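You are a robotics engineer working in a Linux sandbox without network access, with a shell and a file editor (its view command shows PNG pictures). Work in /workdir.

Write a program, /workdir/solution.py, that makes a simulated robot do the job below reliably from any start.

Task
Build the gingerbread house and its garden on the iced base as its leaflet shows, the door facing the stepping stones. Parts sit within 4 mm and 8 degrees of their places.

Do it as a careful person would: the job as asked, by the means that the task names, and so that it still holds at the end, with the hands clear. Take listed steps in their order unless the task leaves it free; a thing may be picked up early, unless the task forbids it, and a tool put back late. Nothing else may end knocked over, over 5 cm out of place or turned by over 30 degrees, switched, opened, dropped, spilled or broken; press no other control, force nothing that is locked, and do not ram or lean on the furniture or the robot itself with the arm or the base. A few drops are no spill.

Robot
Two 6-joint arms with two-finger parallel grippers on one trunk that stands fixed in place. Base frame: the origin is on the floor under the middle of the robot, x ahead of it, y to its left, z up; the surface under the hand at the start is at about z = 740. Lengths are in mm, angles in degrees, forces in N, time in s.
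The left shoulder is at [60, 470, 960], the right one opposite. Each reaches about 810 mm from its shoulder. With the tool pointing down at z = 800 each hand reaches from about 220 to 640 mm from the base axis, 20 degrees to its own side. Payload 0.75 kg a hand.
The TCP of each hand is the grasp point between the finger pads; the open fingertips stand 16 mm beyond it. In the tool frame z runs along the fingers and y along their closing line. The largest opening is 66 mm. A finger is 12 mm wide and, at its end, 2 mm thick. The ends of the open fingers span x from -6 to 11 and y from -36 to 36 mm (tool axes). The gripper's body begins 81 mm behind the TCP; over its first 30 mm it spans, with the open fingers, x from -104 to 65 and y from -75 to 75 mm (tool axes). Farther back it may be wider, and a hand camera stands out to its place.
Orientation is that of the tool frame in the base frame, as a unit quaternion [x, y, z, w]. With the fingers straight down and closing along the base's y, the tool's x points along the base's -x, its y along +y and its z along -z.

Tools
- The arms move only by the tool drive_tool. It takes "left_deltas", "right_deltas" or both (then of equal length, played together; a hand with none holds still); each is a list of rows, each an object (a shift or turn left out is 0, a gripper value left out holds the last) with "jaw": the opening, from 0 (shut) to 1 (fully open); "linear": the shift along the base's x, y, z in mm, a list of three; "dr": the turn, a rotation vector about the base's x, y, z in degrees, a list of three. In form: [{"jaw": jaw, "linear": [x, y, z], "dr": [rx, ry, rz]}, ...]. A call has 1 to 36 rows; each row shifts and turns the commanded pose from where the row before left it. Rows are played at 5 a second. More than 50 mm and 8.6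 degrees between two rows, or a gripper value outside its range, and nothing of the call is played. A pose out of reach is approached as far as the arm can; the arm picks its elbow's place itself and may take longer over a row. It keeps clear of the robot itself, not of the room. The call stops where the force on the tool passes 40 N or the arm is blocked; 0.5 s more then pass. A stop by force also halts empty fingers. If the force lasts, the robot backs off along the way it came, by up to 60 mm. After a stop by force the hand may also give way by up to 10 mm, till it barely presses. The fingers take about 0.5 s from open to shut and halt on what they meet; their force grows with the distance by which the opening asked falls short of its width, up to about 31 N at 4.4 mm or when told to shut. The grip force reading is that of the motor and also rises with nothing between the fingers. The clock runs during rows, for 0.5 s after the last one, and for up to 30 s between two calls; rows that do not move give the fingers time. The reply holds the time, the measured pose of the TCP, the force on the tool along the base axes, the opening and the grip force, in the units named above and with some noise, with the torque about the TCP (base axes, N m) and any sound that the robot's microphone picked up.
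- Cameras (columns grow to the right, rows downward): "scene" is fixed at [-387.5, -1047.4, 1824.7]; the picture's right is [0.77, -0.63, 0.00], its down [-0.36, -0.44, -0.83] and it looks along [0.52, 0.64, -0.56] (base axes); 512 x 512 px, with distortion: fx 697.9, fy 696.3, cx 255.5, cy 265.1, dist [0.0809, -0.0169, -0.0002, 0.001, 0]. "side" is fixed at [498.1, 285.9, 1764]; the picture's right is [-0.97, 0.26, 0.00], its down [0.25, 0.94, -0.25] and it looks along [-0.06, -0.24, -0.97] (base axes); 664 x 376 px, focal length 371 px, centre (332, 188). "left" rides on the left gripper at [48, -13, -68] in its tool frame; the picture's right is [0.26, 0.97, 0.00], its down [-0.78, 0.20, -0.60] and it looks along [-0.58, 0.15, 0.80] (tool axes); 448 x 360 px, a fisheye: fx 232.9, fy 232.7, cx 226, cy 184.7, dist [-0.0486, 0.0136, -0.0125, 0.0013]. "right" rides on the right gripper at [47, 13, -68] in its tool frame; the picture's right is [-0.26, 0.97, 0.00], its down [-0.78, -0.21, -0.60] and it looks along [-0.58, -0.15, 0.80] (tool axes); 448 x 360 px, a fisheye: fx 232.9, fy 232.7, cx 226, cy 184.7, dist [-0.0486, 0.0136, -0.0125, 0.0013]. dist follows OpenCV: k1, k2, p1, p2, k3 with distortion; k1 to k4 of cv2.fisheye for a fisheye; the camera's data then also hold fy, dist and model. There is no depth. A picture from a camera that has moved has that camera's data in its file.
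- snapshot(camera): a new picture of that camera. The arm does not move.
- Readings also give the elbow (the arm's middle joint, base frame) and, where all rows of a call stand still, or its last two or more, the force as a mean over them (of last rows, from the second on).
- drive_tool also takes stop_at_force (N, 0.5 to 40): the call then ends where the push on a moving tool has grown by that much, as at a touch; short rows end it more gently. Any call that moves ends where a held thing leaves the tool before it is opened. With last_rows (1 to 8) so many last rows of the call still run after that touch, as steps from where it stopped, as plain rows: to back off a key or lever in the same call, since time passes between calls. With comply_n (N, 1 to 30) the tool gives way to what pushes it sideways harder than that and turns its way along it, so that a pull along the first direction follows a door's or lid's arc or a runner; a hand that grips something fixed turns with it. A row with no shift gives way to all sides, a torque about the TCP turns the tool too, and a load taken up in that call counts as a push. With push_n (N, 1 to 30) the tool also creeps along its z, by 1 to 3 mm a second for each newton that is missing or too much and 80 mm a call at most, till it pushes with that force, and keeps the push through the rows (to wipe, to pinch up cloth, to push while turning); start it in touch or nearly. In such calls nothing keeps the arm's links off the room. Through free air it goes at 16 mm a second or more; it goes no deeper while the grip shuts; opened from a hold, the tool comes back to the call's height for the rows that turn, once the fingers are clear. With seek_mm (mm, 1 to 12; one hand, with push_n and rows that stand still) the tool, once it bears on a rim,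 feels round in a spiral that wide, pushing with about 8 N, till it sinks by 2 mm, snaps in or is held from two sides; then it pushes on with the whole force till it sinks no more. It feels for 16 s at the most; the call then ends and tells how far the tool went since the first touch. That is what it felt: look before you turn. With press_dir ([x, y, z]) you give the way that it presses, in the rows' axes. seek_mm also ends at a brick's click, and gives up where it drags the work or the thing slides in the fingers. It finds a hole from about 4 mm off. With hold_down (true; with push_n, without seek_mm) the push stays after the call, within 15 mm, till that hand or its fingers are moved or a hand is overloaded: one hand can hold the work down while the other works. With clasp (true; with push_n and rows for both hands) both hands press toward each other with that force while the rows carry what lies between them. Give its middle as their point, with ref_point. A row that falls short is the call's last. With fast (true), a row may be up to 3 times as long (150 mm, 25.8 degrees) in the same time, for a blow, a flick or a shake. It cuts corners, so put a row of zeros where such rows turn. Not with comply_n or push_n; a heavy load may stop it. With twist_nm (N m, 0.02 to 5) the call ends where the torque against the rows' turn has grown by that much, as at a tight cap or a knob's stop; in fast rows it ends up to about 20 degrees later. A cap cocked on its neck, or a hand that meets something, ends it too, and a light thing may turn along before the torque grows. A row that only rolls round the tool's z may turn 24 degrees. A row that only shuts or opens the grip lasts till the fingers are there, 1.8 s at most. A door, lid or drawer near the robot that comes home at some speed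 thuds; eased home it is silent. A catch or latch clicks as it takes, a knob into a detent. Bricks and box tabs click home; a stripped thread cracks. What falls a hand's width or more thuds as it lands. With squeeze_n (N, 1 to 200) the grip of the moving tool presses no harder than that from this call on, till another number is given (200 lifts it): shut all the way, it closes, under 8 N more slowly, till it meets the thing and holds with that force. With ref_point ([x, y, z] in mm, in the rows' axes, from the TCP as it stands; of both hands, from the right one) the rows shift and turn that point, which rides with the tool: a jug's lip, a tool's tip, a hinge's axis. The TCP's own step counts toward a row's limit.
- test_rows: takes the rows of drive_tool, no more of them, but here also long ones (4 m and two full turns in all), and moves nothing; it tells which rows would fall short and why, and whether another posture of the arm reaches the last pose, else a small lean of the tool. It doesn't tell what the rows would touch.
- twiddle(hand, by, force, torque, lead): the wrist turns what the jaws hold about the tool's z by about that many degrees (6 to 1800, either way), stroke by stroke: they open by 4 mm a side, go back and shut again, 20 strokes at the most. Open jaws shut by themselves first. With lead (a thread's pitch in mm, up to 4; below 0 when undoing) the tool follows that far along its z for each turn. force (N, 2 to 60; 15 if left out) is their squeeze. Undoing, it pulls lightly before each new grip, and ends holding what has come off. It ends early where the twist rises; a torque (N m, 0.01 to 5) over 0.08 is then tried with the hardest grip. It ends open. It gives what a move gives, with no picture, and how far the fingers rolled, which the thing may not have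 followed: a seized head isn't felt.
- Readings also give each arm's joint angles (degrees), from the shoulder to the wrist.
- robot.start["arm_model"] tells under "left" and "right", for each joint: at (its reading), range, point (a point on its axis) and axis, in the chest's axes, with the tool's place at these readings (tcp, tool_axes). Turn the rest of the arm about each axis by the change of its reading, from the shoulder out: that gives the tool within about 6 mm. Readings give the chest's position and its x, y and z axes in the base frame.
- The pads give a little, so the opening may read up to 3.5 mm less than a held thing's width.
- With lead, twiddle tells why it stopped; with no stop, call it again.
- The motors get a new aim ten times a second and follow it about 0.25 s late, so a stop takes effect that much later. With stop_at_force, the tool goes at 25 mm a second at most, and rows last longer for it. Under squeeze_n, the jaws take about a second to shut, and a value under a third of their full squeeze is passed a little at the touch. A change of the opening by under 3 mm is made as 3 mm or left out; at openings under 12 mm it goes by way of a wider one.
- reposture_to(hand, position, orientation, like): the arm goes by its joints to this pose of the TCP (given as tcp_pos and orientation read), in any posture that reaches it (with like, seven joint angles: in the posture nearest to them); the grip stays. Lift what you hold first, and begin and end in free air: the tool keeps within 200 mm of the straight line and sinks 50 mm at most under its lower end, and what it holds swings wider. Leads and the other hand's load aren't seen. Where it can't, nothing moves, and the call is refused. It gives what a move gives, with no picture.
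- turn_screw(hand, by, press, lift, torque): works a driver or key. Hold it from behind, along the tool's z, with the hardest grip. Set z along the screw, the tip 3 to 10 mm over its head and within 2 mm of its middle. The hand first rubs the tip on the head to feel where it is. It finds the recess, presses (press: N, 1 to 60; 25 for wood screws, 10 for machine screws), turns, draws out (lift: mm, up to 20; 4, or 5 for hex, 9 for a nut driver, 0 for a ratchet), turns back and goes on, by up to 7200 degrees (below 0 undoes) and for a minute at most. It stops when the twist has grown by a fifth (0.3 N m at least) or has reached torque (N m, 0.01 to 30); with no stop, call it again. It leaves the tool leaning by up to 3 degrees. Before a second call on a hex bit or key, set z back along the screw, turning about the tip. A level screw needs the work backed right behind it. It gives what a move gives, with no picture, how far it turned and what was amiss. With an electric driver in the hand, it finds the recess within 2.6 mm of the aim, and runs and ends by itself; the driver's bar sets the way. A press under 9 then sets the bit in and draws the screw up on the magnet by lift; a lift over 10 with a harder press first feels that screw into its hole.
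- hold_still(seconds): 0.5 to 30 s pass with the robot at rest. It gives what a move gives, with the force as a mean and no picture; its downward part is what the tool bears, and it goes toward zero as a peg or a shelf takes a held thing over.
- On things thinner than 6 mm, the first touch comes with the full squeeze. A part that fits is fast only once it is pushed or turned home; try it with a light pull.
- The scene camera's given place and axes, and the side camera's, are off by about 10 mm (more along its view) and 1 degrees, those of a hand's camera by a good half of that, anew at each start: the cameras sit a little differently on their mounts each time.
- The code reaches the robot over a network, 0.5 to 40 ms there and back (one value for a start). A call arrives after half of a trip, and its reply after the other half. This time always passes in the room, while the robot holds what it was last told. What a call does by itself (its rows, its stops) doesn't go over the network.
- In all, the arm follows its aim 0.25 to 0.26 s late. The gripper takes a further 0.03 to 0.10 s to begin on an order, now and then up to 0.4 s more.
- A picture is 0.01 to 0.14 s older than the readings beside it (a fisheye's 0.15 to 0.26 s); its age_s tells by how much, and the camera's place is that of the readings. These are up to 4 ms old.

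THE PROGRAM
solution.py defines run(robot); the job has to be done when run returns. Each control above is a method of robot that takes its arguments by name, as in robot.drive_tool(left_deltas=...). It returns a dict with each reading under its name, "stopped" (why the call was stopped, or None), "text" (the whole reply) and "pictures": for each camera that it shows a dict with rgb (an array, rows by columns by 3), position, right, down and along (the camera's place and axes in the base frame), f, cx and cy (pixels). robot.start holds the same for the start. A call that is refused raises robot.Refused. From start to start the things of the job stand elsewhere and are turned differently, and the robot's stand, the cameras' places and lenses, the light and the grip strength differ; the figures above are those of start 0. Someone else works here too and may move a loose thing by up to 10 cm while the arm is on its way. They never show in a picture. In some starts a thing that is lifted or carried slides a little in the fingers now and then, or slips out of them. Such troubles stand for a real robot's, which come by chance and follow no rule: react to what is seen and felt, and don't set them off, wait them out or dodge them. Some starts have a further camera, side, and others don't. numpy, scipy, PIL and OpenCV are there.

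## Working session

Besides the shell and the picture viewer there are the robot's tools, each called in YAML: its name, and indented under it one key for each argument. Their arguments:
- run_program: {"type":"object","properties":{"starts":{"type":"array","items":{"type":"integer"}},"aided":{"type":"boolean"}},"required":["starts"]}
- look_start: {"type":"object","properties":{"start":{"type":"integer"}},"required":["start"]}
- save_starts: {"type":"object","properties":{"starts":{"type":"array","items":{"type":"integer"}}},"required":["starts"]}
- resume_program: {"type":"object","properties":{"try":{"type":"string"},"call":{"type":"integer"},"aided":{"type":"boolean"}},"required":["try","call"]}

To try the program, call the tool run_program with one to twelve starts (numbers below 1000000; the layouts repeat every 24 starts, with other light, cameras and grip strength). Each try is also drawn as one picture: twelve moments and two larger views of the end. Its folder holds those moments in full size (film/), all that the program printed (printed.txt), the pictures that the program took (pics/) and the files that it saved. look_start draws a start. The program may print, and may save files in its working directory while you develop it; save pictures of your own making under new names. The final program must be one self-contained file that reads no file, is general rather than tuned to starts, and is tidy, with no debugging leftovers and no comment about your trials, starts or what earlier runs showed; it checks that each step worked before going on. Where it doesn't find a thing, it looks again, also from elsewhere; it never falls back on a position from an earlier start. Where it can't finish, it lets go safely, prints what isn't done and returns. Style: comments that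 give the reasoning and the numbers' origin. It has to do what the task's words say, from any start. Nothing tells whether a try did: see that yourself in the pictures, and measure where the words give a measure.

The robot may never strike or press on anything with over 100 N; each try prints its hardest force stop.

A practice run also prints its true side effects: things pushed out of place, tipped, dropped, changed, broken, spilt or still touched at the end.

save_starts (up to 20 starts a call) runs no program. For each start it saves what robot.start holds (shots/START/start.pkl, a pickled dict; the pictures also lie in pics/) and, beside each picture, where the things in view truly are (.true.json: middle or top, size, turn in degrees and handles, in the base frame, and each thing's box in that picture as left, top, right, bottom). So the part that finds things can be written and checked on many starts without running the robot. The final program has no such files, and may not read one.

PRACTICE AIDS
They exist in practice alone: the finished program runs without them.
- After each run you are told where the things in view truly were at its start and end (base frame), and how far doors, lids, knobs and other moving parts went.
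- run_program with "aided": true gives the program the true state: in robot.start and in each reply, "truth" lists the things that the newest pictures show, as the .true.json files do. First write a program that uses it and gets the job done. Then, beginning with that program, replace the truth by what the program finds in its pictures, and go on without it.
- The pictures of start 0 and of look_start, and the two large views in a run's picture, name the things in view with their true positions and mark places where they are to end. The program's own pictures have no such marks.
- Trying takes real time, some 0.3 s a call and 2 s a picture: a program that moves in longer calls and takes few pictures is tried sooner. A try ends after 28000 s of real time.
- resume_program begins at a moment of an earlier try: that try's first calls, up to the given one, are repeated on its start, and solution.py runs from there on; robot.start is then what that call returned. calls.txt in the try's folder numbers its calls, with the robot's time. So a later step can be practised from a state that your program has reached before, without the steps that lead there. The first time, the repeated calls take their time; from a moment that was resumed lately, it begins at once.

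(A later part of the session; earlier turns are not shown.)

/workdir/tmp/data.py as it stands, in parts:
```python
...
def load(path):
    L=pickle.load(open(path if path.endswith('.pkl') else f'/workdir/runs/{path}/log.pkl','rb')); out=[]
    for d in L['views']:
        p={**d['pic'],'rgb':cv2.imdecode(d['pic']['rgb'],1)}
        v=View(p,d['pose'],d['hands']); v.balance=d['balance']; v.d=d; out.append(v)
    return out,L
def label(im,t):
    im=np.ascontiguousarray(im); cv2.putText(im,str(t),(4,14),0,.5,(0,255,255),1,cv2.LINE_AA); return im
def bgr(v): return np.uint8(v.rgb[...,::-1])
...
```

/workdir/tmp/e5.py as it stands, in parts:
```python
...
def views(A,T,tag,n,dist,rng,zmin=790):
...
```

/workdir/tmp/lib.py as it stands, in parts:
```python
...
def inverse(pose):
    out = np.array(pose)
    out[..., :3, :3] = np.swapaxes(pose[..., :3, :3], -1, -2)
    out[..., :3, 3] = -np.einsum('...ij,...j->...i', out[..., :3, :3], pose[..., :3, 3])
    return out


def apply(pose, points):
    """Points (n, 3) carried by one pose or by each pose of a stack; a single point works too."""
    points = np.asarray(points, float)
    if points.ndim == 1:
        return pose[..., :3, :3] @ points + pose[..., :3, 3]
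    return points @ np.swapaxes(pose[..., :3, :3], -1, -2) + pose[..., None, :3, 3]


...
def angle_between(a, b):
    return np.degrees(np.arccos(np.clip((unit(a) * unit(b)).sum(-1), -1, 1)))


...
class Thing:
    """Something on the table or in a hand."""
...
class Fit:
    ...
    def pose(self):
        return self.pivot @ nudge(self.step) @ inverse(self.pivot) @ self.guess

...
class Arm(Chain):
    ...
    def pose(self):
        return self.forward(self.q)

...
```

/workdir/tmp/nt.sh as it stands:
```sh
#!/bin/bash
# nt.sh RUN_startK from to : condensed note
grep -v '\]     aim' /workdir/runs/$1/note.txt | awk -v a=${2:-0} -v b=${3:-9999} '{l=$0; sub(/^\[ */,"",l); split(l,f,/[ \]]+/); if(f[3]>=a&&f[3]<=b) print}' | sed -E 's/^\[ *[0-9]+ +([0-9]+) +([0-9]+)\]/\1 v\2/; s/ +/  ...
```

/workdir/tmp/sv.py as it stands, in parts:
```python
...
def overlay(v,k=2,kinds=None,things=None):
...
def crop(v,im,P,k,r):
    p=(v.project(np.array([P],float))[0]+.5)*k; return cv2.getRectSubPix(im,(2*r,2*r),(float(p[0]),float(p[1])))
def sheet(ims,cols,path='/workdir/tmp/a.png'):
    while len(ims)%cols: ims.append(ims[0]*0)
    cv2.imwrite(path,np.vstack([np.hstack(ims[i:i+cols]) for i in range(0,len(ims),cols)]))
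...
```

```bash
cd /workdir; tmp/nt.sh 025_start5 100 200 | grep -vE 'follow|sight_base' | cut -c1-150 | head -70
```

```text
566 v100 gauge v2 try0 m0.77 n179 [0.1 -0.3 -0.1 -0.9 -0.1 -0.4] AT [0.3 0.7 17.7 0.1 -0 0.2]
570 v102 gauge v2 try0 m0.68 n174 [0 -0.3 -0.4 -0.5 -0.6 -0.3] AT [-1.6 -1.2 0.3 0.2 0.6 -0.2]
578 v104 verify SEATED door gable [323 105 803]m0.71 n234 [-1.2 -0.4 0 0.1 -0.1 -0.2]
582 v105 inspect roof [556 -153 757]m0.95 n237 [0.1 -0.2 -0.3 -0.7 -0.5 -0.1]
588 v106 pregrasp m0.88 n220 [0.2 0.7 0.5 0.2 -0.6 -0.1]
596 v106 closed 17.5/19 force 6.8 [-0.9 -0.2 -0.3 -0 -0.2 0.2]
600 v107 gauge v1 try0 m0.70 n161 [-0 -0.1 3 0.1 -1.8 -0.2] 
600 v107 pick True roof [557 -152 777] right tilt 20 gap 17.1 slack 24
608 v108 gauge v1 try0 m0.63 n159 [0.1 -0.2 -1 -1.3 0 -0.6] 
616 v110 gauge v2 try0 m0.67 n340 [-0.2 -0.1 -0.8 0.5 1.1 0.5] 
616 v110 lower roof right tilt 28 slack 30
624 v112 gauge v2 try0 m0.71 n343 [-0.1 -0.3 0.5 -0.6 -1.1 0] AT [2.1 0.4 -0 1.2 -0.4 -0]
631 v114 verify SEATED roof [362 66 834]m0.87 n453 [-0.3 -1.7 -0.1 -0 -0 -0.1]
636 v115 inspect roof [679 -192 757]m0.94 n234 [-0.2 -0.4 0.3 -0.5 -0.3 -0.2]
642 v116 pregrasp m0.79 n216 [0.6 0.7 0.8 -0.1 -0.3 0.1]
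652 v116 closed 17.5/19 force 7.2 [-0 -0.7 0.8 0.1 -0.1 -0.1]
655 v117 gauge v1 try0 m0.68 n160 [-1.1 -0.4 2.1 0.3 -0.1 0.1] 
655 v117 pick True roof [680 -192 776] right tilt 38 gap 17.1 slack 15
662 v118 gauge v1 try0 m0.59 n156 [-1 0.1 0.6 -0.9 -0.5 -0.1] 
671 v118 put_down [310 -186 740]
676 v119 inspect roof [308 -181 757]m0.96 n230 [-2.2 4.5 1.2 -0.4 -0 -0.6]
688 v120 pick False roof [308 -181 757] left tilt 43 gap 46.4 slack 10
692 v121 inspect TROUBLE the roof is no longer where it was [('inspect', 2244)]
742 v132 confirm roof [235 -201 756] 0.85 0.94
742 v132 take_stock missing []
745 v133 inspect roof [235 -201 757]m0.97 n229 [0.2 -0.1 0.6 -0.3 -0.3 -0.1]
749 v134 pregrasp m0.93 n228 [-0.2 0.1 -0.2 -0.1 -0.2 0.1]
758 v134 closed 17.5/19 force 6.1 [0.7 -0.6 0.3 0 0 -0.2]
762 v135 gauge v1 try0 m0.68 n161 [-0.8 -0.1 -0 -1.2 -1.3 -0] 
762 v135 pick True roof [236 -202 780] right tilt 20 gap 17.5 slack 43
766 v136 gauge v1 try0 m0.79 n161 [0.3 -0 -0.5 -0.9 -0.1 -0.2] 
775 v136 put_down [285 -186 740]
778 v137 inspect roof [283 -176 756]m0.97 n235 [-2 9.7 0.9 -0 -0.3 0.6]
786 v138 pregrasp m0.75 n216 [0.8 -0.2 -0.7 0.3 0.1 0.2]
796 v138 closed 17.9/19 force 5.0 [0.9 0.8 -0.5 -0.1 0.1 0]
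799 v139 gauge v1 try0 m0.55 n137 [-2.1 0.2 1.8 0.1 -1.2 0.4] 
799 v139 pick True roof [283 -175 769] left tilt 41 gap 17.9 slack 13
806 v140 gauge v1 try0 m0.57 n143 [1.4 -0.1 -0.6 -0.7 0.1 -0.2] 
814 v142 gauge v2 try0 m0.51 n192 [0.1 0.2 0.2 0.2 -0.1 0.2] 
814 v142 lower roof left tilt 20 slack 35
824 v144 gauge v2 try0 m0.43 n272 [-0 0.1 0.1 0.2 -0.2 0] AT [1.4 0.4 -0.7 -0.1 -0.4 -0.1]
831 v146 verify SEATED roof [364 141 834]m0.69 n365 [-0.5 -0.3 -0.3 0.5 0 0]
836 v147 inspect candy stick [478 -176 762]m0.80 n137 [0.7 -0.3 -0.6 -0.1 -0.2 0]
840 v148 pregrasp m0.81 n129 [0.2 -0.3 0.4 -0.9 -0.1 -0]
849 v148 closed 7.6/9 force 22.4 [-0.2 -0.1 -0.1 -0.1 0 -0.2]
852 v149 gauge v1 try0 m0.85 n89 [0.3 0.3 -0.6 -0.1 -0.3 0.3] 
852 v149 pick True candy stick [478 -177 787] right tilt 10 gap 7.6 slack 31
867 v150 gauge v1 try0 m0.82 n88 [0.1 0.6 -0.1 -0.2 -0.1 0.5] 
874 v152 gauge v2 try0 m0.75 n207 [0.4 0.6 -0.6 -0.2 0.9 0.6] 
874 v152 lower candy stick right tilt 18 slack 14
885 v154 gauge v2 try0 m0.76 n187 [-0.1 0.4 0.4 -0.1 -1.1 0.3] AT [-1.1 -2.7 0.6 -1 0.5 -0.2]
904 v159 verify TROUBLE the candy stick is not at its place [('verify', 2307)]
949 v169 take_stock missing []
955 v170 inspect candy stick [361 97 849]m0.73 n133 [-0.3 0.4 -0.3 0 -0.9 -0.7]
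955 v170 step TROUBLE no candy stick can be reached [('step', 2341), ('build_in', 2328), ('take', 2260)]
1001 v180 take_stock missing []
1001 v180 step TROUBLE no candy stick can be reached [('step', 2341), ('build_in', 2328), ('take', 2260)]
1044 v189 take_stock missing []
1044 v189 step TROUBLE no candy stick can be reached [('step', 2341), ('build_in', 2328), ('take', 2260)]
1094 v199 take_stock missing []
1094 v199 step TROUBLE no candy stick can be reached [('step', 2341), ('build_in', 2328), ('take', 2260)]
```

```bash
cd /workdir/tmp; python3 - <<'E'
from sv import *
V,L=load('025_start5'); ims=[]
for i in (145,151,153,155,156,157,158,169,152):
    v=V[i]; base=[p for k,p,_,_ in v.d['things'] if k=='base'][0]
    im=cv2.resize(bgr(v),None,fx=3,fy=3,interpolation=cv2.INTER_CUBIC)
    ims.append(label(crop(v,im,apply(base,[-35,28,100]),3,220),'%d %s'%(i,v.d['arm'])))
    tr=v.d['truth']; print(i,[(t['centre'],t['yaw']) for t in tr if 'roof' in t['name']])
sheet(ims,3)
E
```

```text
145 [([357.0, 65.0, 832.0], -92.0), ([360.0, 139.0, 832.0], 88.0)]
151 [([357.0, 65.0, 832.0], -92.0), ([360.0, 139.0, 832.0], 88.0)]
153 [([358.0, 64.0, 831.0], -92.0), ([360.0, 139.0, 831.0], 88.0)]
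155 [([355.0, 60.0, 835.0], -92.0), ([360.0, 138.0, 832.0], 88.0)]
156 [([355.0, 60.0, 835.0], -92.0), ([360.0, 138.0, 832.0], 88.0)]
157 [([355.0, 60.0, 835.0], -92.0), ([360.0, 138.0, 832.0], 88.0)]
158 [([355.0, 60.0, 835.0], -92.0), ([360.0, 138.0, 832.0], 88.0)]
169 [([355.0, 60.0, 835.0], -92.0), ([360.0, 138.0, 832.0], 88.0)]
152 [([358.0, 65.0, 831.0], -92.0), ([360.0, 139.0, 831.0], 88.0)]
```

View /workdir/tmp/a.png

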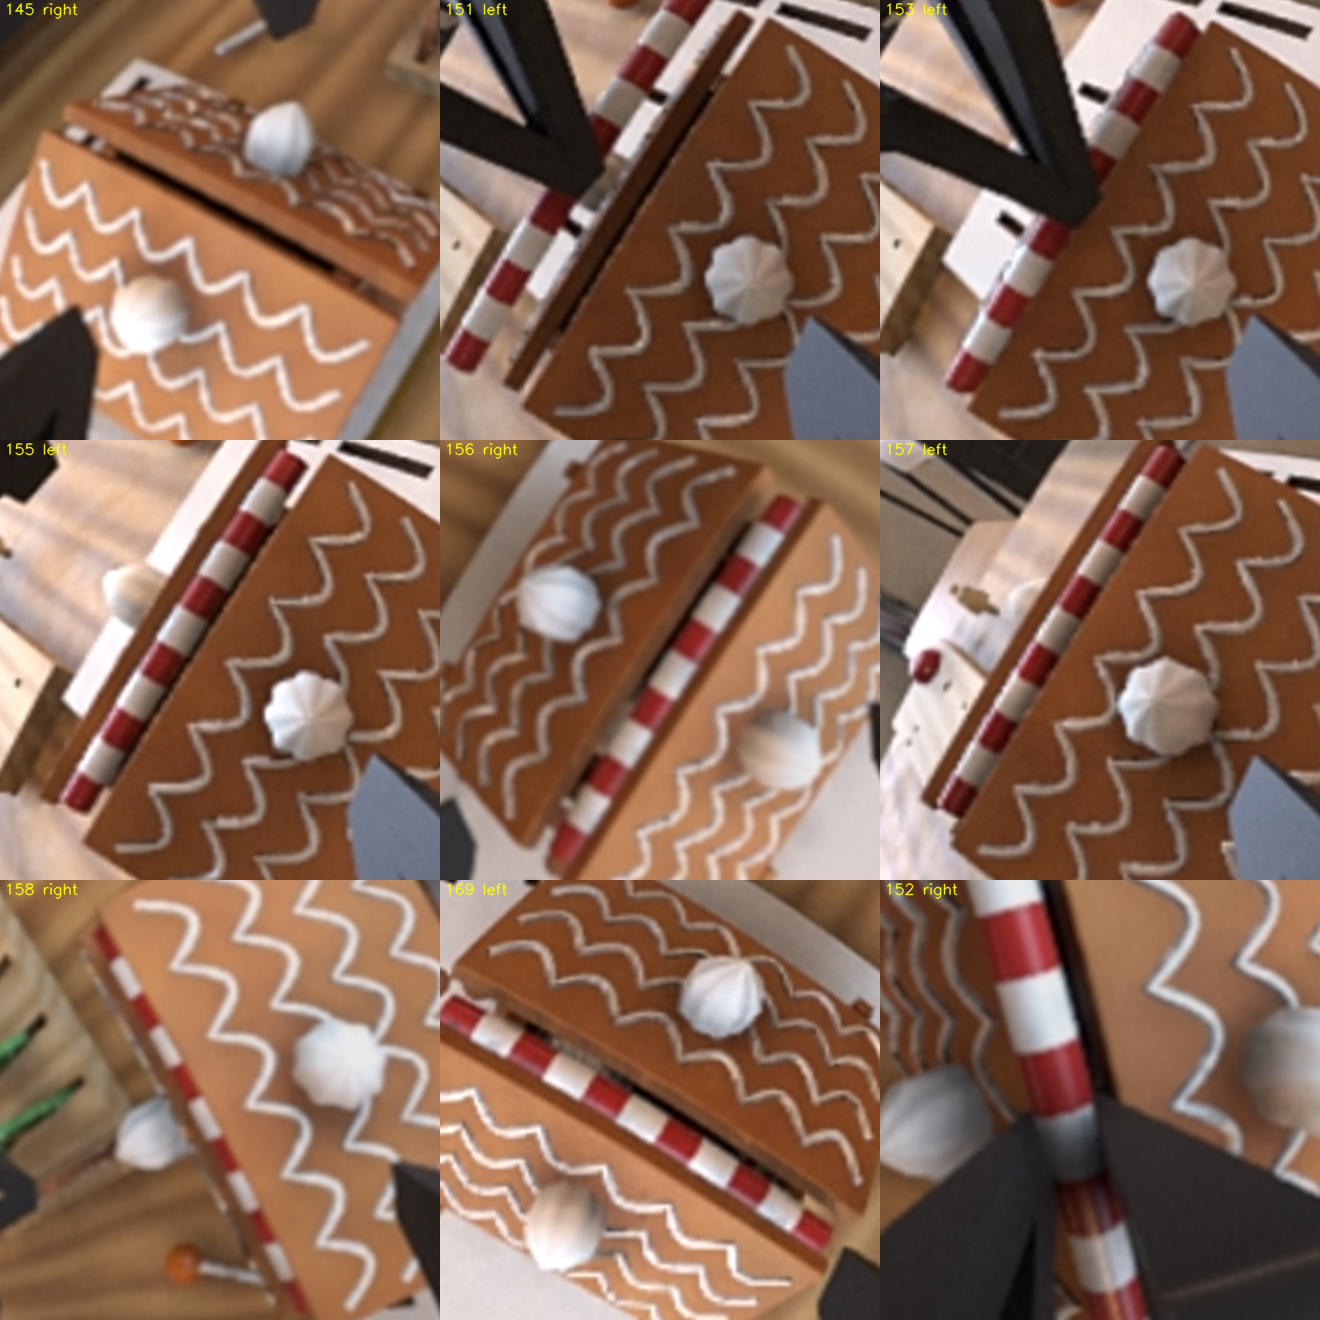

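```bash
cd /workdir; tmp/nt.sh 025_start6 0 75 | grep -vE 'follow|sight_base|confirm' | cut -c1-220 | head -14; echo; tmp/nt.sh 025_start7 150 330 | grep -vE 'follow|sight_base|pregrasp|gauge v1' | cut -c1-130 | head -90
```

```text
180 v35 prepare missing ['stem'] ['base [509 34 748]', 'leaflet [777 37 875]', 'rack [458 346 747]', 'block [456 -232 749]', 'roof [582 -210 757]', 'roof [726 -272 756]',
233 v53 take_stock missing ['stem']
235 v53 drag TROUBLE no free way for the left arm [('drag', 2133), ('travel', 1148)]
297 v71 take_stock missing ['stem']
320 v72 drag base [389 74 748] [-160 40 -0]

775 v151 gauge v2 try0 m0.75 n143 [-0.3 -0.4 1 0 1.1 -0.1] AT [-0.4 -1.8 -0.1 -1.1 0.4 -0.3]
782 v153 verify SEATED candy stick [337 -7 855]m0.73 n254 [-1.1 -1.3 -1.9 -0.4 -0.2 -0.2]
786 v154 inspect footed tree [413 237 780]m0.50 n77 [0.1 0.4 0.2 -0.1 -0 -0]
795 v155 pick False footed tree [413 237 780] left tilt 26 gap 13.2 slack 36
802 v156 inspect footed tree [413 237 781]m0.54 n78 [-0.1 0.2 0.1 0 0.1 0.3]
818 v157 closed 4.2/6 force 29.2 [-1.3 -1.6 -0.1 -0.1 -0.2 0.3]
821 v158 pick True footed tree [412 235 805] left tilt 25 gap 4.2 slack 36
835 v161 gauge v2 try0 m0.72 n116 [-0.8 -0.5 2.2 -0.4 0.6 -0.3] 
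835 v161 lower footed tree left tilt 19 slack 18
846 v163 gauge v2 try0 m0.65 n106 [0.2 -0.5 -0.3 0 1 -0.2] AT [2 0 8.2 -0.4 -14.5 -0.2]
853 v165 gauge v2 try0 m0.66 n93 [-0.5 -0.7 -0.2 -0 -0.1 -0.4] AT [-0.7 0.1 5.4 0.1 -0.2 0.2]
856 v167 gauge v2 try0 m0.68 n95 [0.1 -0.7 0 -0.4 0.1 -0.4] AT [0.6 -1 1.5 -0.1 -0.2 -0]
863 v169 verify SEATED footed tree [429 83 782]m0.70 n136 [0.5 -0.8 1 -0 0.1 -0.3]
867 v170 inspect footed tree [361 318 779]m0.56 n75 [0 0.1 0.1 -0.1 0 0]
882 v171 closed 5.0/6 force 22.5 [0.4 0.5 -0.1 -0.1 -0.1 -0]
885 v172 pick True footed tree [360 318 803] left tilt 19 gap 5.0 slack 24
905 v175 gauge v2 try0 m0.74 n102 [0.3 0.3 0.7 -0.2 0.8 -0.5] 
905 v175 lower footed tree left tilt 18 slack 3
916 v177 gauge v2 try0 m0.72 n101 [-0.1 0.3 -0.2 -0.8 0.5 -0.3] AT [-2.2 1.3 9.4 -0.1 -0.3 -0.3]
918 v177 lower footed tree left tilt 19 slack 2
928 v179 gauge v2 try0 m0.59 n91 [-0.3 -0.5 -1.4 0.4 0.9 1.5] AT [2.1 0.1 7.6 0.6 -8.6 -2.3]
934 v181 gauge v2 try0 m0.67 n80 [0 0.2 1 -0 0.4 0.2] AT [0.3 -0.7 4.8 -0.1 -0.5 1]
937 v183 gauge v2 try0 m0.69 n78 [-0.2 0.2 -0.1 -0.1 0.5 0.2] AT [0.7 -0.6 0.5 -0.1 -0.4 -0.1]
944 v185 verify SEATED footed tree [468 19 782]m0.64 n138 [0.7 -0.9 0.4 0.1 -0.6 0.7]
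950 v186 inspect pointed tree [401 327 783]m0.73 n63 [-0.8 0.5 0.1 0.9 -0.2 -1]
963 v187 closed 4.6/6 force 30.1 [0 0.2 0.8 -0.1 -0.1 0.1]
966 v188 pick True pointed tree [401 328 807] left tilt 10 gap 4.6 slack 33
986 v191 gauge v2 try0 m0.75 n93 [0.5 0.4 -0.5 -1.1 0.8 0] 
986 v191 lower pointed tree left tilt 9 slack 36
995 v193 gauge v2 try0 m0.68 n93 [0 0 -0.4 -0.4 -0.1 0.1] AT [2 1.2 52 0.6 -0.1 -0.1]
999 v195 gauge v2 try0 m0.62 n81 [0 -0 -0.5 -0.2 -0.6 0.4] AT [0.7 -0.3 24.1 0.3 0.5 -0.1]
1004 v197 gauge v2 try0 m0.63 n78 [0.3 0.1 0.3 -0.7 -0.8 0.8] AT [-2.3 -1 1.1 -0.5 1.4 -0.5]
1010 v199 verify SEATED pointed tree [429 83 795]m0.58 n136 [-2.3 -1.1 0.3 -0.2 0.7 -0]
1018 v200 inspect pointed tree [378 230 784]m0.73 n59 [0.1 0.3 0.1 0.6 -0.2 -0.2]
1032 v201 closed 4.8/6 force 29.7 [0.3 -0.5 0.8 0.1 -0 0.2]
1035 v202 pick True pointed tree [379 228 806] left tilt 12 gap 4.8 slack 28
1047 v205 gauge v2 try0 m0.71 n94 [0.8 0.3 -0.6 -1 1.6 0.1] 
1047 v205 lower pointed tree left tilt 10 slack 21
1057 v207 gauge v2 try0 m0.73 n95 [0.2 0.1 0 -0.9 0.4 -0.2] AT [-1.7 -0.1 52.1 -0 0.7 0.2]
1062 v209 gauge v2 try0 m0.66 n85 [-0.2 -0.6 -1 -0.2 -1.4 0.5] AT [-0.3 -1.4 24.5 -0.6 -1.2 -0.9]
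1066 v211 gauge v2 try0 m0.63 n78 [0.2 0.2 1.2 -0.7 -0.3 0.6] AT [1.7 2.4 0.1 0.8 -0.7 -0.3]
1073 v213 verify SEATED pointed tree [468 19 795]m0.59 n142 [1.3 1.8 0.2 0.3 -0.7 -0.2]
1080 v214 inspect stem [637 -367 761]m0.77 n56 [0.3 0.2 0.7 2.5 0.6 0.3]
1097 v215 closed 17.6/18 force 3.9 [-0.5 1.3 0.3 -0.1 -0 0.1]
1100 v216 pick True stem [634 -367 786] right tilt 24 gap 17.6 slack 26
1122 v219 gauge v2 try0 m0.70 n115 [0.3 0.3 -0.5 -0.4 -0.4 -0.2] 
1122 v219 lower stem right tilt 22 slack 23
1131 v221 gauge v2 try0 m0.80 n90 [-0.4 -0.1 -0.3 -2.1 7.3 -0.4] AT [0.7 0.6 9.3 -3.2 -6.5 -0.5]
1135 v223 gauge v2 try0 m0.76 n82 [-0.3 -0.4 0.5 -1.7 0.6 -0.6] AT [0.3 0 1.4 -0 -0.8 0.1]
1142 v225 verify SEATED stem [442 -31 766]m0.54 n114 [0.7 0.5 -1 -5.3 -1.3 3.5]
1150 v226 inspect lollipop [586 -344 748]m0.94 n67 [-0.9 -0.6 -0.5 1.9 0.1 -0.3]
1163 v227 closed 20.6/23 force 9.1 [-0.7 -0 0.3 0 -0 0]
1166 v228 pick True lollipop [585 -344 769] right tilt 23 gap 20.6 slack 29
1182 v231 gauge v2 try1 m0.38 n137 [1.8 -0.6 -1.8 -0.9 -3.7 0.4] 
1182 v231 lower lollipop right tilt 65 slack 35
1189 v233 gauge v2 try0 m0.26 n105 [2.1 -1 -1.2 0.1 3.8 0.9] AT [0.2 0 9.5 -0 0 0.1]
1194 v235 gauge v2 try0 m0.25 n76 [2.1 -0.2 -1.6 2.3 4.7 2.8] AT [-1.7 -2.3 -0.6 -0.3 0.1 -0.1]
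1201 v237 verify SEATED lollipop [335 -101 776]m0.56 n108 [0.5 0 0.4 -7.8 1.5 0]
1208 v238 inspect lollipop [319 -269 747]m0.92 n65 [-0.7 -0.1 0.2 0.8 1.6 -0.1]
1223 v239 closed 20.4/23 force 9.2 [0.2 -0.4 0.7 0 0 -0.1]
1226 v240 pick True lollipop [319 -270 769] right tilt 22 gap 20.2 slack 36
1247 v243 gauge v2 try2 m0.41 n119 [3.4 0.5 -0.8 -4.6 -32 2.1] 
1247 v243 lower lollipop right tilt 62 slack 31
1256 v245 gauge v2 try0 m0.43 n84 [2.4 0.5 -3 -0.7 -1.6 -0] AT [0.2 3.6 9.2 -1.6 -0.2 0.8]
1260 v247 gauge v2 try0 m0.46 n71 [-0.1 0.6 -0.1 -0 0.9 -0.6] AT [-0.2 -0.9 0.7 0.3 0.7 0.2]
1272 v250 verify SEATED lollipop [410 -56 776]m0.78 n96 [-3.4 3 0.1 2.8 -4 -0.6]
1276 v251 inspect cap [470 -356 770]m0.89 n28 [-0.4 0.1 0.7 -0.1 -0.1 -0.2]
1296 v252 closed 27.4/28 force 3.4 [-0.9 0.3 -0.4 -0 -0.3 -0]
1299 v253 pick True cap [471 -356 796] right tilt 9 gap 27.4 slack 41
1322 v256 gauge v2 try0 m0.77 n41 [-0.2 -0.5 1.2 -1.5 -1.8 -1.1] 
1322 v256 lower cap right tilt 12 slack 23
1330 v258 gauge v2 try0 m0.73 n41 [0.6 -0.3 -0.1 -0.6 -3.5 -0.1] AT [0.5 0 3.8 -3.2 -1.5 0.1]
1334 v260 gauge v2 try2 m0.71 n42 [1.3 -0.2 -0.6 -0.8 -6.9 -0.5] AT [-1.2 2.1 3.5 -1.5 -0.7 0.8]
1336 v260 lower cap right tilt 18 slack 26
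1343 v262 gauge v2 try0 m0.58 n43 [0.4 -0.1 -0.2 -0.6 -1.9 0.2] AT [0.6 0.4 4.2 -1.6 -1.1 -0.4]
1347 v264 gauge v2 try0 m0.52 n43 [0.4 -0.3 -0.4 -0.5 -2.2 -0.5] AT [-1.4 2.3 3.5 -1.3 -0.6 0.5]
1375 v267 gauge v2 try0 m0.65 n46 [-0.7 -0.2 2.2 -1.2 -4 0] 
1375 v267 lower cap right tilt 23 slack 14
1384 v269 gauge v2 try1 m0.68 n37 [-0.2 0 0.1 0.4 0.8 0.5] AT [0.6 0.3 3.6 0.7 0.6 -0.3]
1388 v271 gauge v2 try0 m0.67 n47 [0.5 -0.4 -1.9 -2.3 2.5 -1.3] AT [1.7 0.6 2.9 3.6 -2.1 -0.3]
1391 v271 lower cap right tilt 26 slack 14
1398 v273 gauge v2 try0 m0.76 n47 [-0 0.2 -0.3 -0.1 0.4 1] AT [-0 0.1 6.2 0.3 0.4 -1]
1402 v275 gauge v2 try0 m0.74 n38 [1.1 -0.1 -1.9 1.6 -1.9 1.3] AT [2 1.6 3.1 -2 0.9 -0.4]
1404 v275 lower cap right tilt 25 slack 10
1411 v277 gauge v2 try1 m0.78 n47 [-0 0.3 -0.1 0.6 -0.6 0.1] AT [0 -1.3 4.3 -0.8 0.3 0.5]
1415 v279 gauge v2 try0 m0.68 n49 [-0 -0.2 -0.6 -1.6 2.6 -0.8] AT [1.7 0.2 3.3 3.4 -1.4 -0.5]
1418 v279 lower cap right tilt 26 slack 13
1427 v281 gauge v2 try0 m0.71 n38 [0.3 0.2 0 0.2 -2 0.2] AT [1.4 0.9 4.9 -1.7 -0.5 0.2]
1431 v283 gauge v2 try0 m0.70 n47 [-0.1 -0.3 -0.5 -0.3 0.1 0.8] AT [2.3 1.2 3.3 0.6 -0.6 -1.2]
1433 v283 lower cap right tilt 26 slack 12
```

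```bash
cd /workdir/tmp; cat > zm.py <<'E'
"zm.py RUN zoom radius x,y,z(base frame)|held|kind views.. : raw and overlaid close-ups"
from sv import *
V,L=load(sys.argv[1]); k=float(sys.argv[2]); r=int(sys.argv[3]); what=sys.argv[4]; top=[];bot=[]
for i in map(int,sys.argv[5:]):
    v=V[i]; T=[(Thing(a,p),h) for a,p,_,h in v.d['things']]
    if what=='held': P=([t.centre for t,h in T if h] or [apply(v.pose@inverse(v.d['mount']),[0,0,45])])[0]
    elif ',' in what: P=apply([t.pose for t,h in T if t.kind=='base'][0],[float(a) for a in what.split(',')])
    else: P=min([t.centre for t,h in T if t.kind.replace(' ','_')==what],key=lambda c:angle_between(c-v.eye,v.pose[:3,2]))
    im=cv2.resize(bgr(v),None,fx=k,fy=k,interpolation=cv2.INTER_CUBIC)
    top.append(label(crop(v,im,P,k,r),'%d %s'%(i,v.d['arm']))); bot.append(crop(v,overlay(v,k),P,k,r))
n=max(1,1400//(2*r)); ims=[]
for j in range(0,len(top),n):
    a,b=top[j:j+n],bot[j:j+n]; pad=[top[0]*0]*(min(n,len(top))-len(a)); ims+=a+pad+b+pad
sheet(ims,min(n,len(top)))
E
python3 zm.py 025_start7 6 165 43,-47,38 224 255 257 259 272 274 278 282
```

```text
(no output)
```

View /workdir/tmp/a.png

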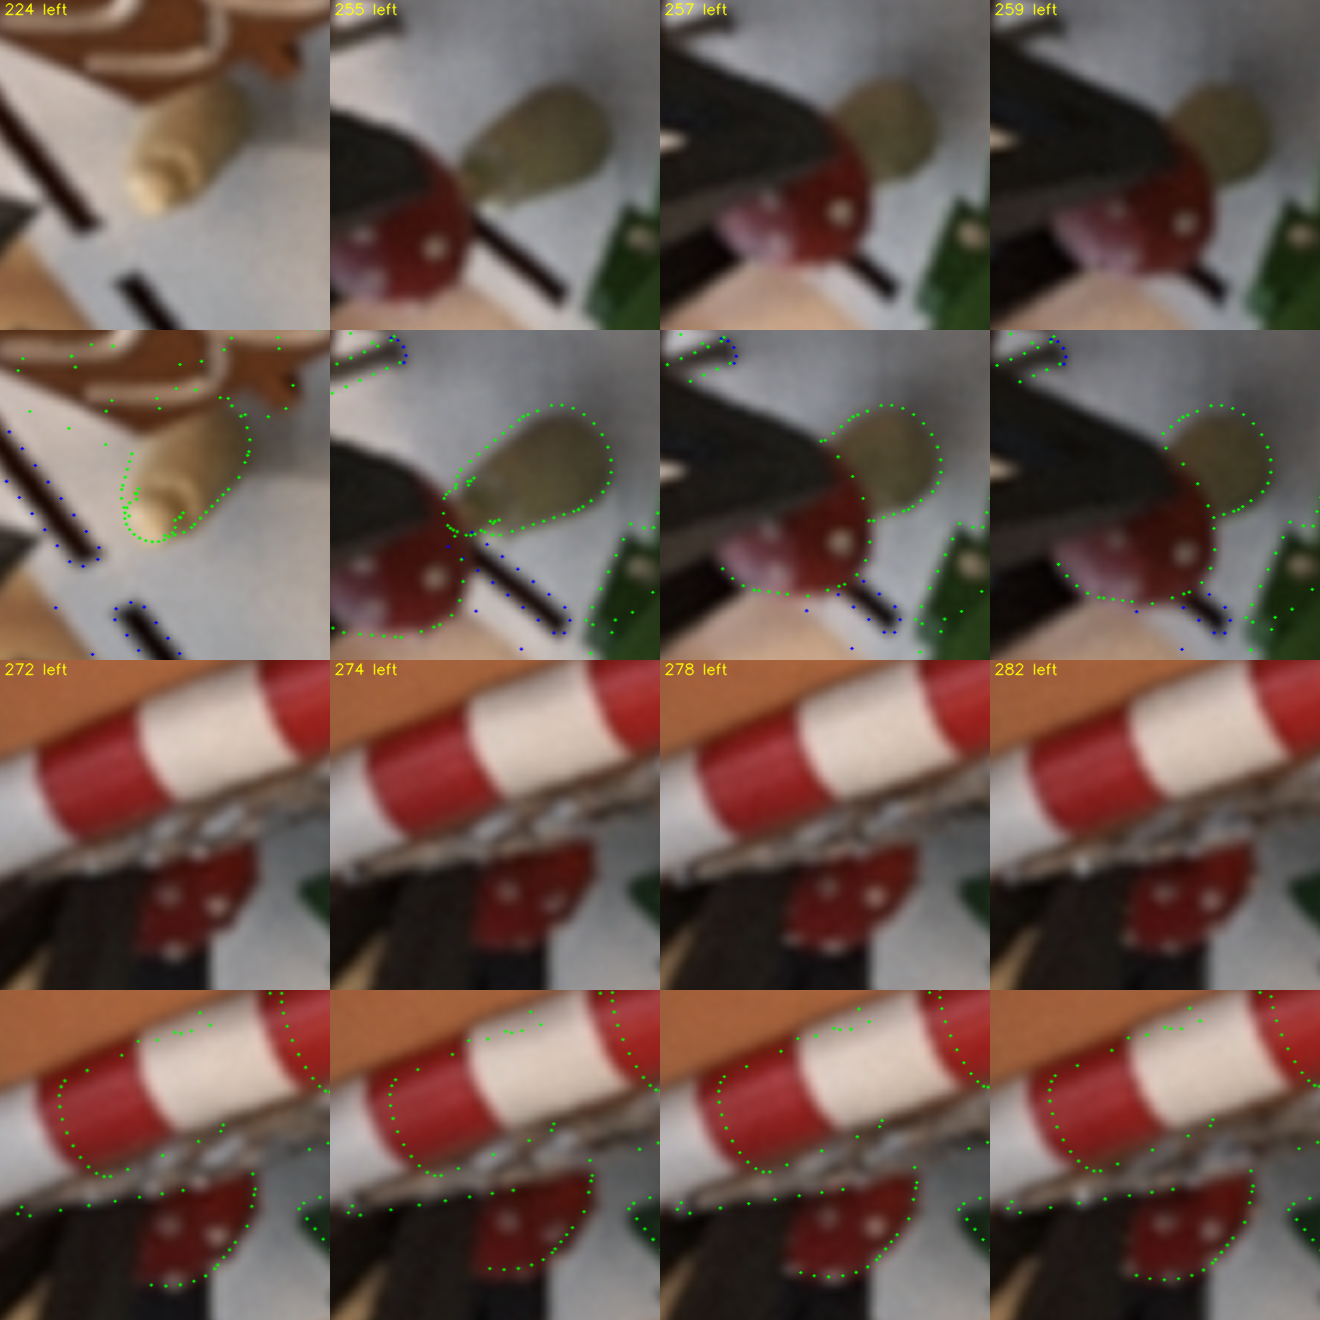

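```bash
cd /workdir/tmp; python3 zm.py 025_start7 4 165 lollipop 226 227 229 230 232 234 236 242
```

```text
(no output)
```

View /workdir/tmp/a.png

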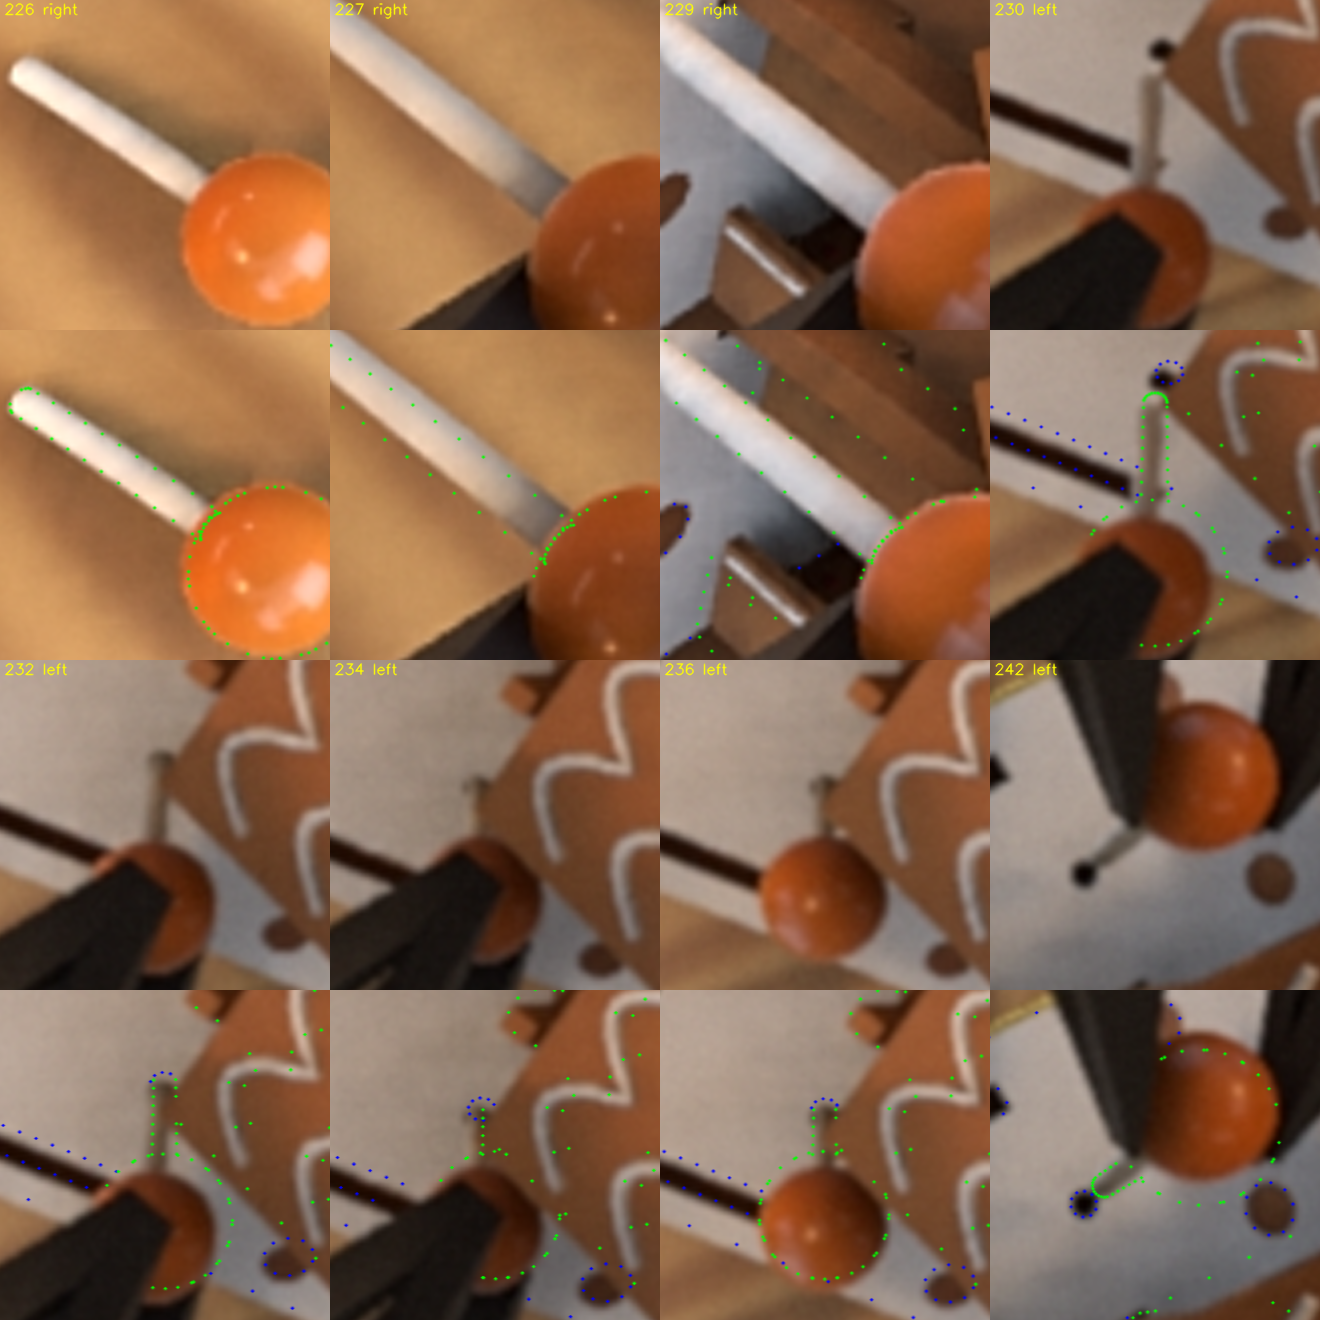

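```bash
cd /workdir; tmp/nt.sh 025_start7 284 330 | grep -E 'STOP|TROUBLE|pick|closed|put_down|take_stock' | cut -c1-160 | head; echo; tmp/nt.sh 025_start8 140 300 | grep -vE 'follow|sight_base|confirm' | grep -A200 'inspect footed' | cut -c1-130 | head -75
```

```text
1517 v305 STOP stopped in row 8 (right hand): the held thing left the tool; the commanded pose is now the measured one
1517 v305 step TROUBLE the right arm was stopped: stopped in row 8 (right hand): the held thing left the tool; the commanded pose is now the measured one [('ste
1558 v313 take_stock missing []
1600 v322 step TROUBLE no free spot for the cap [('step', 2341), ('build_in', 2324), ('plan_put_down', 1836)]
1649 v329 take_stock missing []
1649 v329 step TROUBLE no free spot for the cap [('step', 2341), ('build_in', 2324), ('plan_put_down', 1836)]

889 v162 inspect footed tree [354 135 779]m0.51 n76 [0 -0 -0.1 0.3 -0 0.2]
895 v163 pregrasp m0.48 n50 [-0.1 -0.5 0 1.4 -0.1 0.4]
902 v163 closed 4.2/6 force 24.5 [1.4 -0.3 2 0.2 0.2 -0.2]
905 v164 gauge v1 try0 m0.43 n38 [-1.7 0.1 0.5 0.8 -0.7 0.3] 
905 v164 pick True footed tree [352 134 791] right tilt 31 gap 4.2 slack 12
910 v165 gauge v1 try0 m0.54 n39 [-0 -0 1.1 1 -1.6 0.3] 
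921 v167 gauge v2 try0 m0.63 n114 [0.1 1.1 -5.1 0.3 3.3 0.5] 
921 v167 lower footed tree right tilt 27 slack 32
928 v169 gauge v2 try0 m0.55 n98 [0.1 0.7 0 0.6 -0.2 0.6] AT [0.5 1.2 9.2 0.3 -15.2 -0.1]
934 v171 gauge v2 try0 m0.59 n83 [3.9 1.1 1.1 0 -1.9 -0.2] AT [0.6 0.2 2.1 -0.2 2 0.7]
938 v173 gauge v2 try0 m0.61 n82 [-0.1 1 -0.6 0.1 0.8 0.1] AT [0.2 0.7 0.9 -0.2 -0.6 -0.5]
944 v175 verify SEATED footed tree [408 -161 782]m0.73 n141 [-0 1.3 0.2 0.5 -0.5 -1.3]
950 v176 inspect footed tree [318 224 780]m0.57 n77 [0 0 0.2 0.4 0 -0.5]
956 v177 pregrasp m0.57 n69 [0.5 -0.2 0.1 -4.2 -0 0.5]
964 v177 closed 4.6/6 force 28.5 [0.1 -0.5 -0.6 0.1 0.2 0.1]
967 v178 gauge v1 try2 m0.57 n56 [1.7 -0.9 -2.6 -1.3 0 0.1] 
967 v178 pick True footed tree [320 224 803] left tilt 22 gap 4.6 slack 40
980 v180 gauge v2 try0 m0.57 n127 [0.5 0.2 1.1 -0.4 -1.1 -0.8] 
988 v180 pregrasp m0.56 n126 [0.5 0.3 1.1 -0.3 -1.1 -0.8]
996 v180 closed 3.0/6 force 32.5 [0.4 -0.3 -0.2 -0.1 -0.2 -0]
1001 v180 hand_over [514 -42 865]
1005 v181 gauge v1 try1 m0.50 n52 [-0.5 -1.2 9 -0 -3.3 -1.6] 
1015 v183 gauge v2 try0 m0.56 n134 [1.9 -0.5 -7.2 0.2 3.6 -1.3] 
1015 v183 lower footed tree right tilt 54 slack 39
1024 v185 gauge v2 try0 m0.47 n124 [-1.1 1 0.3 1.7 0.1 -1.2] AT [-2.1 -0.6 7.4 1.3 15.3 1]
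1030 v187 gauge v2 try0 m0.45 n123 [-0.4 0.9 -0.2 2.3 0.2 -1.1] AT [0.2 1.4 3.6 0.6 -0.1 0.7]
1034 v189 gauge v2 try1 m0.55 n119 [1 0.1 -0.6 1.1 -0 -1.6] AT [0.6 0.6 1 -1 -0.4 -0.6]
1040 v191 verify SEATED footed tree [333 -162 782]m0.59 n143 [0.8 0.5 0.5 0.8 -0.4 0.4]
1046 v192 inspect pointed tree [361 225 784]m0.89 n65 [0.1 0.4 0.6 -8.7 -1 -0.1]
1051 v193 pregrasp m0.59 n61 [2.3 -0.3 -0.3 -0.4 0.4 -0.1]
1060 v193 closed 4.2/6 force 29.2 [0.5 -0 0.4 0 -0.2 -0.1]
1063 v194 gauge v1 try0 m0.66 n48 [-1.5 -0.3 1.6 -0.7 -1.1 0.4] 
1063 v194 pick True pointed tree [362 223 804] left tilt 32 gap 4.2 slack 27
1075 v196 gauge v2 try0 m0.66 n125 [-1.9 -0.4 -2 -1 1.3 -0.1] 
1080 v196 pregrasp m0.66 n125 [-1.9 -0.4 -2 -1 1.3 -0.1]
1088 v196 closed 3.0/6 force 31.9 [-0.2 0.3 0.6 -0 0.1 -0]
1093 v196 hand_over [537 -26 866]
1103 v197 gauge v1 try0 m0.60 n56 [1.1 -1 -0.7 1.5 -1.2 0.6] 
1111 v199 gauge v2 try0 m0.66 n142 [0.7 -0.9 2.2 -0.3 -2.9 0.1] 
1111 v199 lower pointed tree right tilt 31 slack 32
1118 v201 gauge v2 try0 m0.66 n143 [0 -0.7 -0.2 -0.2 -0.1 -0.3] AT [-0.8 0.3 53.3 -0.1 -0 0.2]
1122 v203 gauge v2 try0 m0.58 n120 [-0.1 -0.4 0.8 0.4 0.4 -0.3] AT [-0.1 -0.4 22.8 0.3 -0.3 0.4]
1126 v205 gauge v2 try0 m0.58 n113 [-0.9 1 0.6 -1.1 -0.2 -0.6] AT [1.7 1.1 -0.2 -0.9 -0.3 -0.4]
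1133 v207 verify SEATED pointed tree [408 -163 795]m0.61 n147 [2.5 2.1 -0.2 -0.1 -0.5 3]
1138 v208 inspect pointed tree [312 133 782]m0.73 n57 [0.1 -0.7 1 10.1 0.6 0.3]
1154 v209 pregrasp m0.63 n48 [2.3 -0.4 0.1 -0.1 -0.2 0]
1162 v209 closed 4.6/6 force 32.2 [-0.3 0.2 0.2 0 0 -0.1]
1165 v210 gauge v1 try1 m0.49 n56 [2.1 -0.1 -3.7 1 1.1 0.5] 
1165 v210 pick True pointed tree [311 131 803] right tilt 14 gap 3.4 slack 6
1171 v211 gauge v1 try0 m0.53 n58 [-1.1 -0.8 2 0.3 1.6 -0.1] 
1179 v213 gauge v2 try0 m0.71 n123 [0.9 -0.4 -1 1.2 -1.4 0.5] 
1179 v213 lower pointed tree right tilt 7 slack 44
1186 v215 gauge v2 try0 m0.66 n125 [0 -0.2 -0.6 1.2 -0.3 0.3] AT [0.6 -0.5 52.3 -0.1 -0.2 0.1]
1190 v217 gauge v2 try0 m0.56 n113 [0.1 -0.1 0.1 1.7 0.9 -0.2] AT [-2.6 0.1 26.9 -0.4 1 0.7]
1195 v219 gauge v2 try1 m0.12 n89 [-4.1 0.8 2.4 0.5 5.6 0.5] AT [3 0.1 1.5 0.5 -0.1 0]
1214 v224 verify TROUBLE the pointed tree is not at its place [('verify', 2307)]
1290 v239 take_stock missing ['pointed tree']
1290 v239 step TROUBLE no pointed tree can be found [('step', 2341), ('build_in', 2330)]
1352 v253 take_stock missing ['pointed tree']
1352 v253 step TROUBLE no pointed tree can be found [('step', 2341), ('build_in', 2330)]
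1423 v267 take_stock missing ['pointed tree']
1423 v267 step TROUBLE no pointed tree can be found [('step', 2341), ('build_in', 2330)]
1506 v282 take_stock missing ['pointed tree']
1506 v282 step TROUBLE no pointed tree can be found [('step', 2341), ('build_in', 2330)]
1577 v296 take_stock missing ['pointed tree']
1577 v296 step TROUBLE no pointed tree can be found [('step', 2341), ('build_in', 2330)]
```

```bash
cd /workdir/tmp; python3 zm.py 025_start8 2.5 165 90,-18,60 212 214 216 218 217 220 221 223; python3 - <<'E'
from data import *
V,L=load('025_start8')
for i in range(211,224,2): print(i,[(t['name'][:5],t['centre'],t['yaw']) for t in V[i].d['truth'] if 'tree' in t['name']])
E
```

```text
211 [('foote', [326.0, -157.0, 781.0], 91.0), ('point', [337.0, -157.0, 864.0], 0.0), ('foote', [415.0, -157.0, 782.0], -89.0), ('point', [416.0, -155.0, 795.0], 0.0)]
213 [('foote', [326.0, -157.0, 781.0], 91.0), ('point', [339.0, -158.0, 847.0], 1.0), ('foote', [415.0, -157.0, 782.0], -89.0), ('point', [416.0, -155.0, 795.0], 0.0)]
215 [('foote', [325.0, -157.0, 779.0], 90.0), ('point', [337.0, -157.0, 821.0], 1.0), ('foote', [415.0, -157.0, 782.0], -89.0), ('point', [416.0, -155.0, 795.0], 0.0)]
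217 [('foote', [324.0, -157.0, 780.0], 90.0), ('point', [358.0, -158.0, 802.0], 1.0), ('foote', [415.0, -157.0, 782.0], -90.0), ('point', [416.0, -155.0, 794.0], 0.0)]
219 [('foote', [324.0, -157.0, 780.0], 90.0), ('point', [374.0, -157.0, 798.0], 1.0), ('foote', [416.0, -157.0, 783.0], -90.0), ('point', [416.0, -155.0, 795.0], 0.0)]
221 [('foote', [324.0, -157.0, 780.0], 90.0), ('point', [374.0, -157.0, 798.0], 1.0), ('foote', [416.0, -157.0, 783.0], -90.0), ('point', [416.0, -155.0, 795.0], 0.0)]
223 [('foote', [324.0, -157.0, 780.0], 90.0), ('point', [374.0, -157.0, 798.0], 1.0), ('foote', [416.0, -157.0, 783.0], -90.0), ('point', [416.0, -155.0, 795.0], 0.0)]
```

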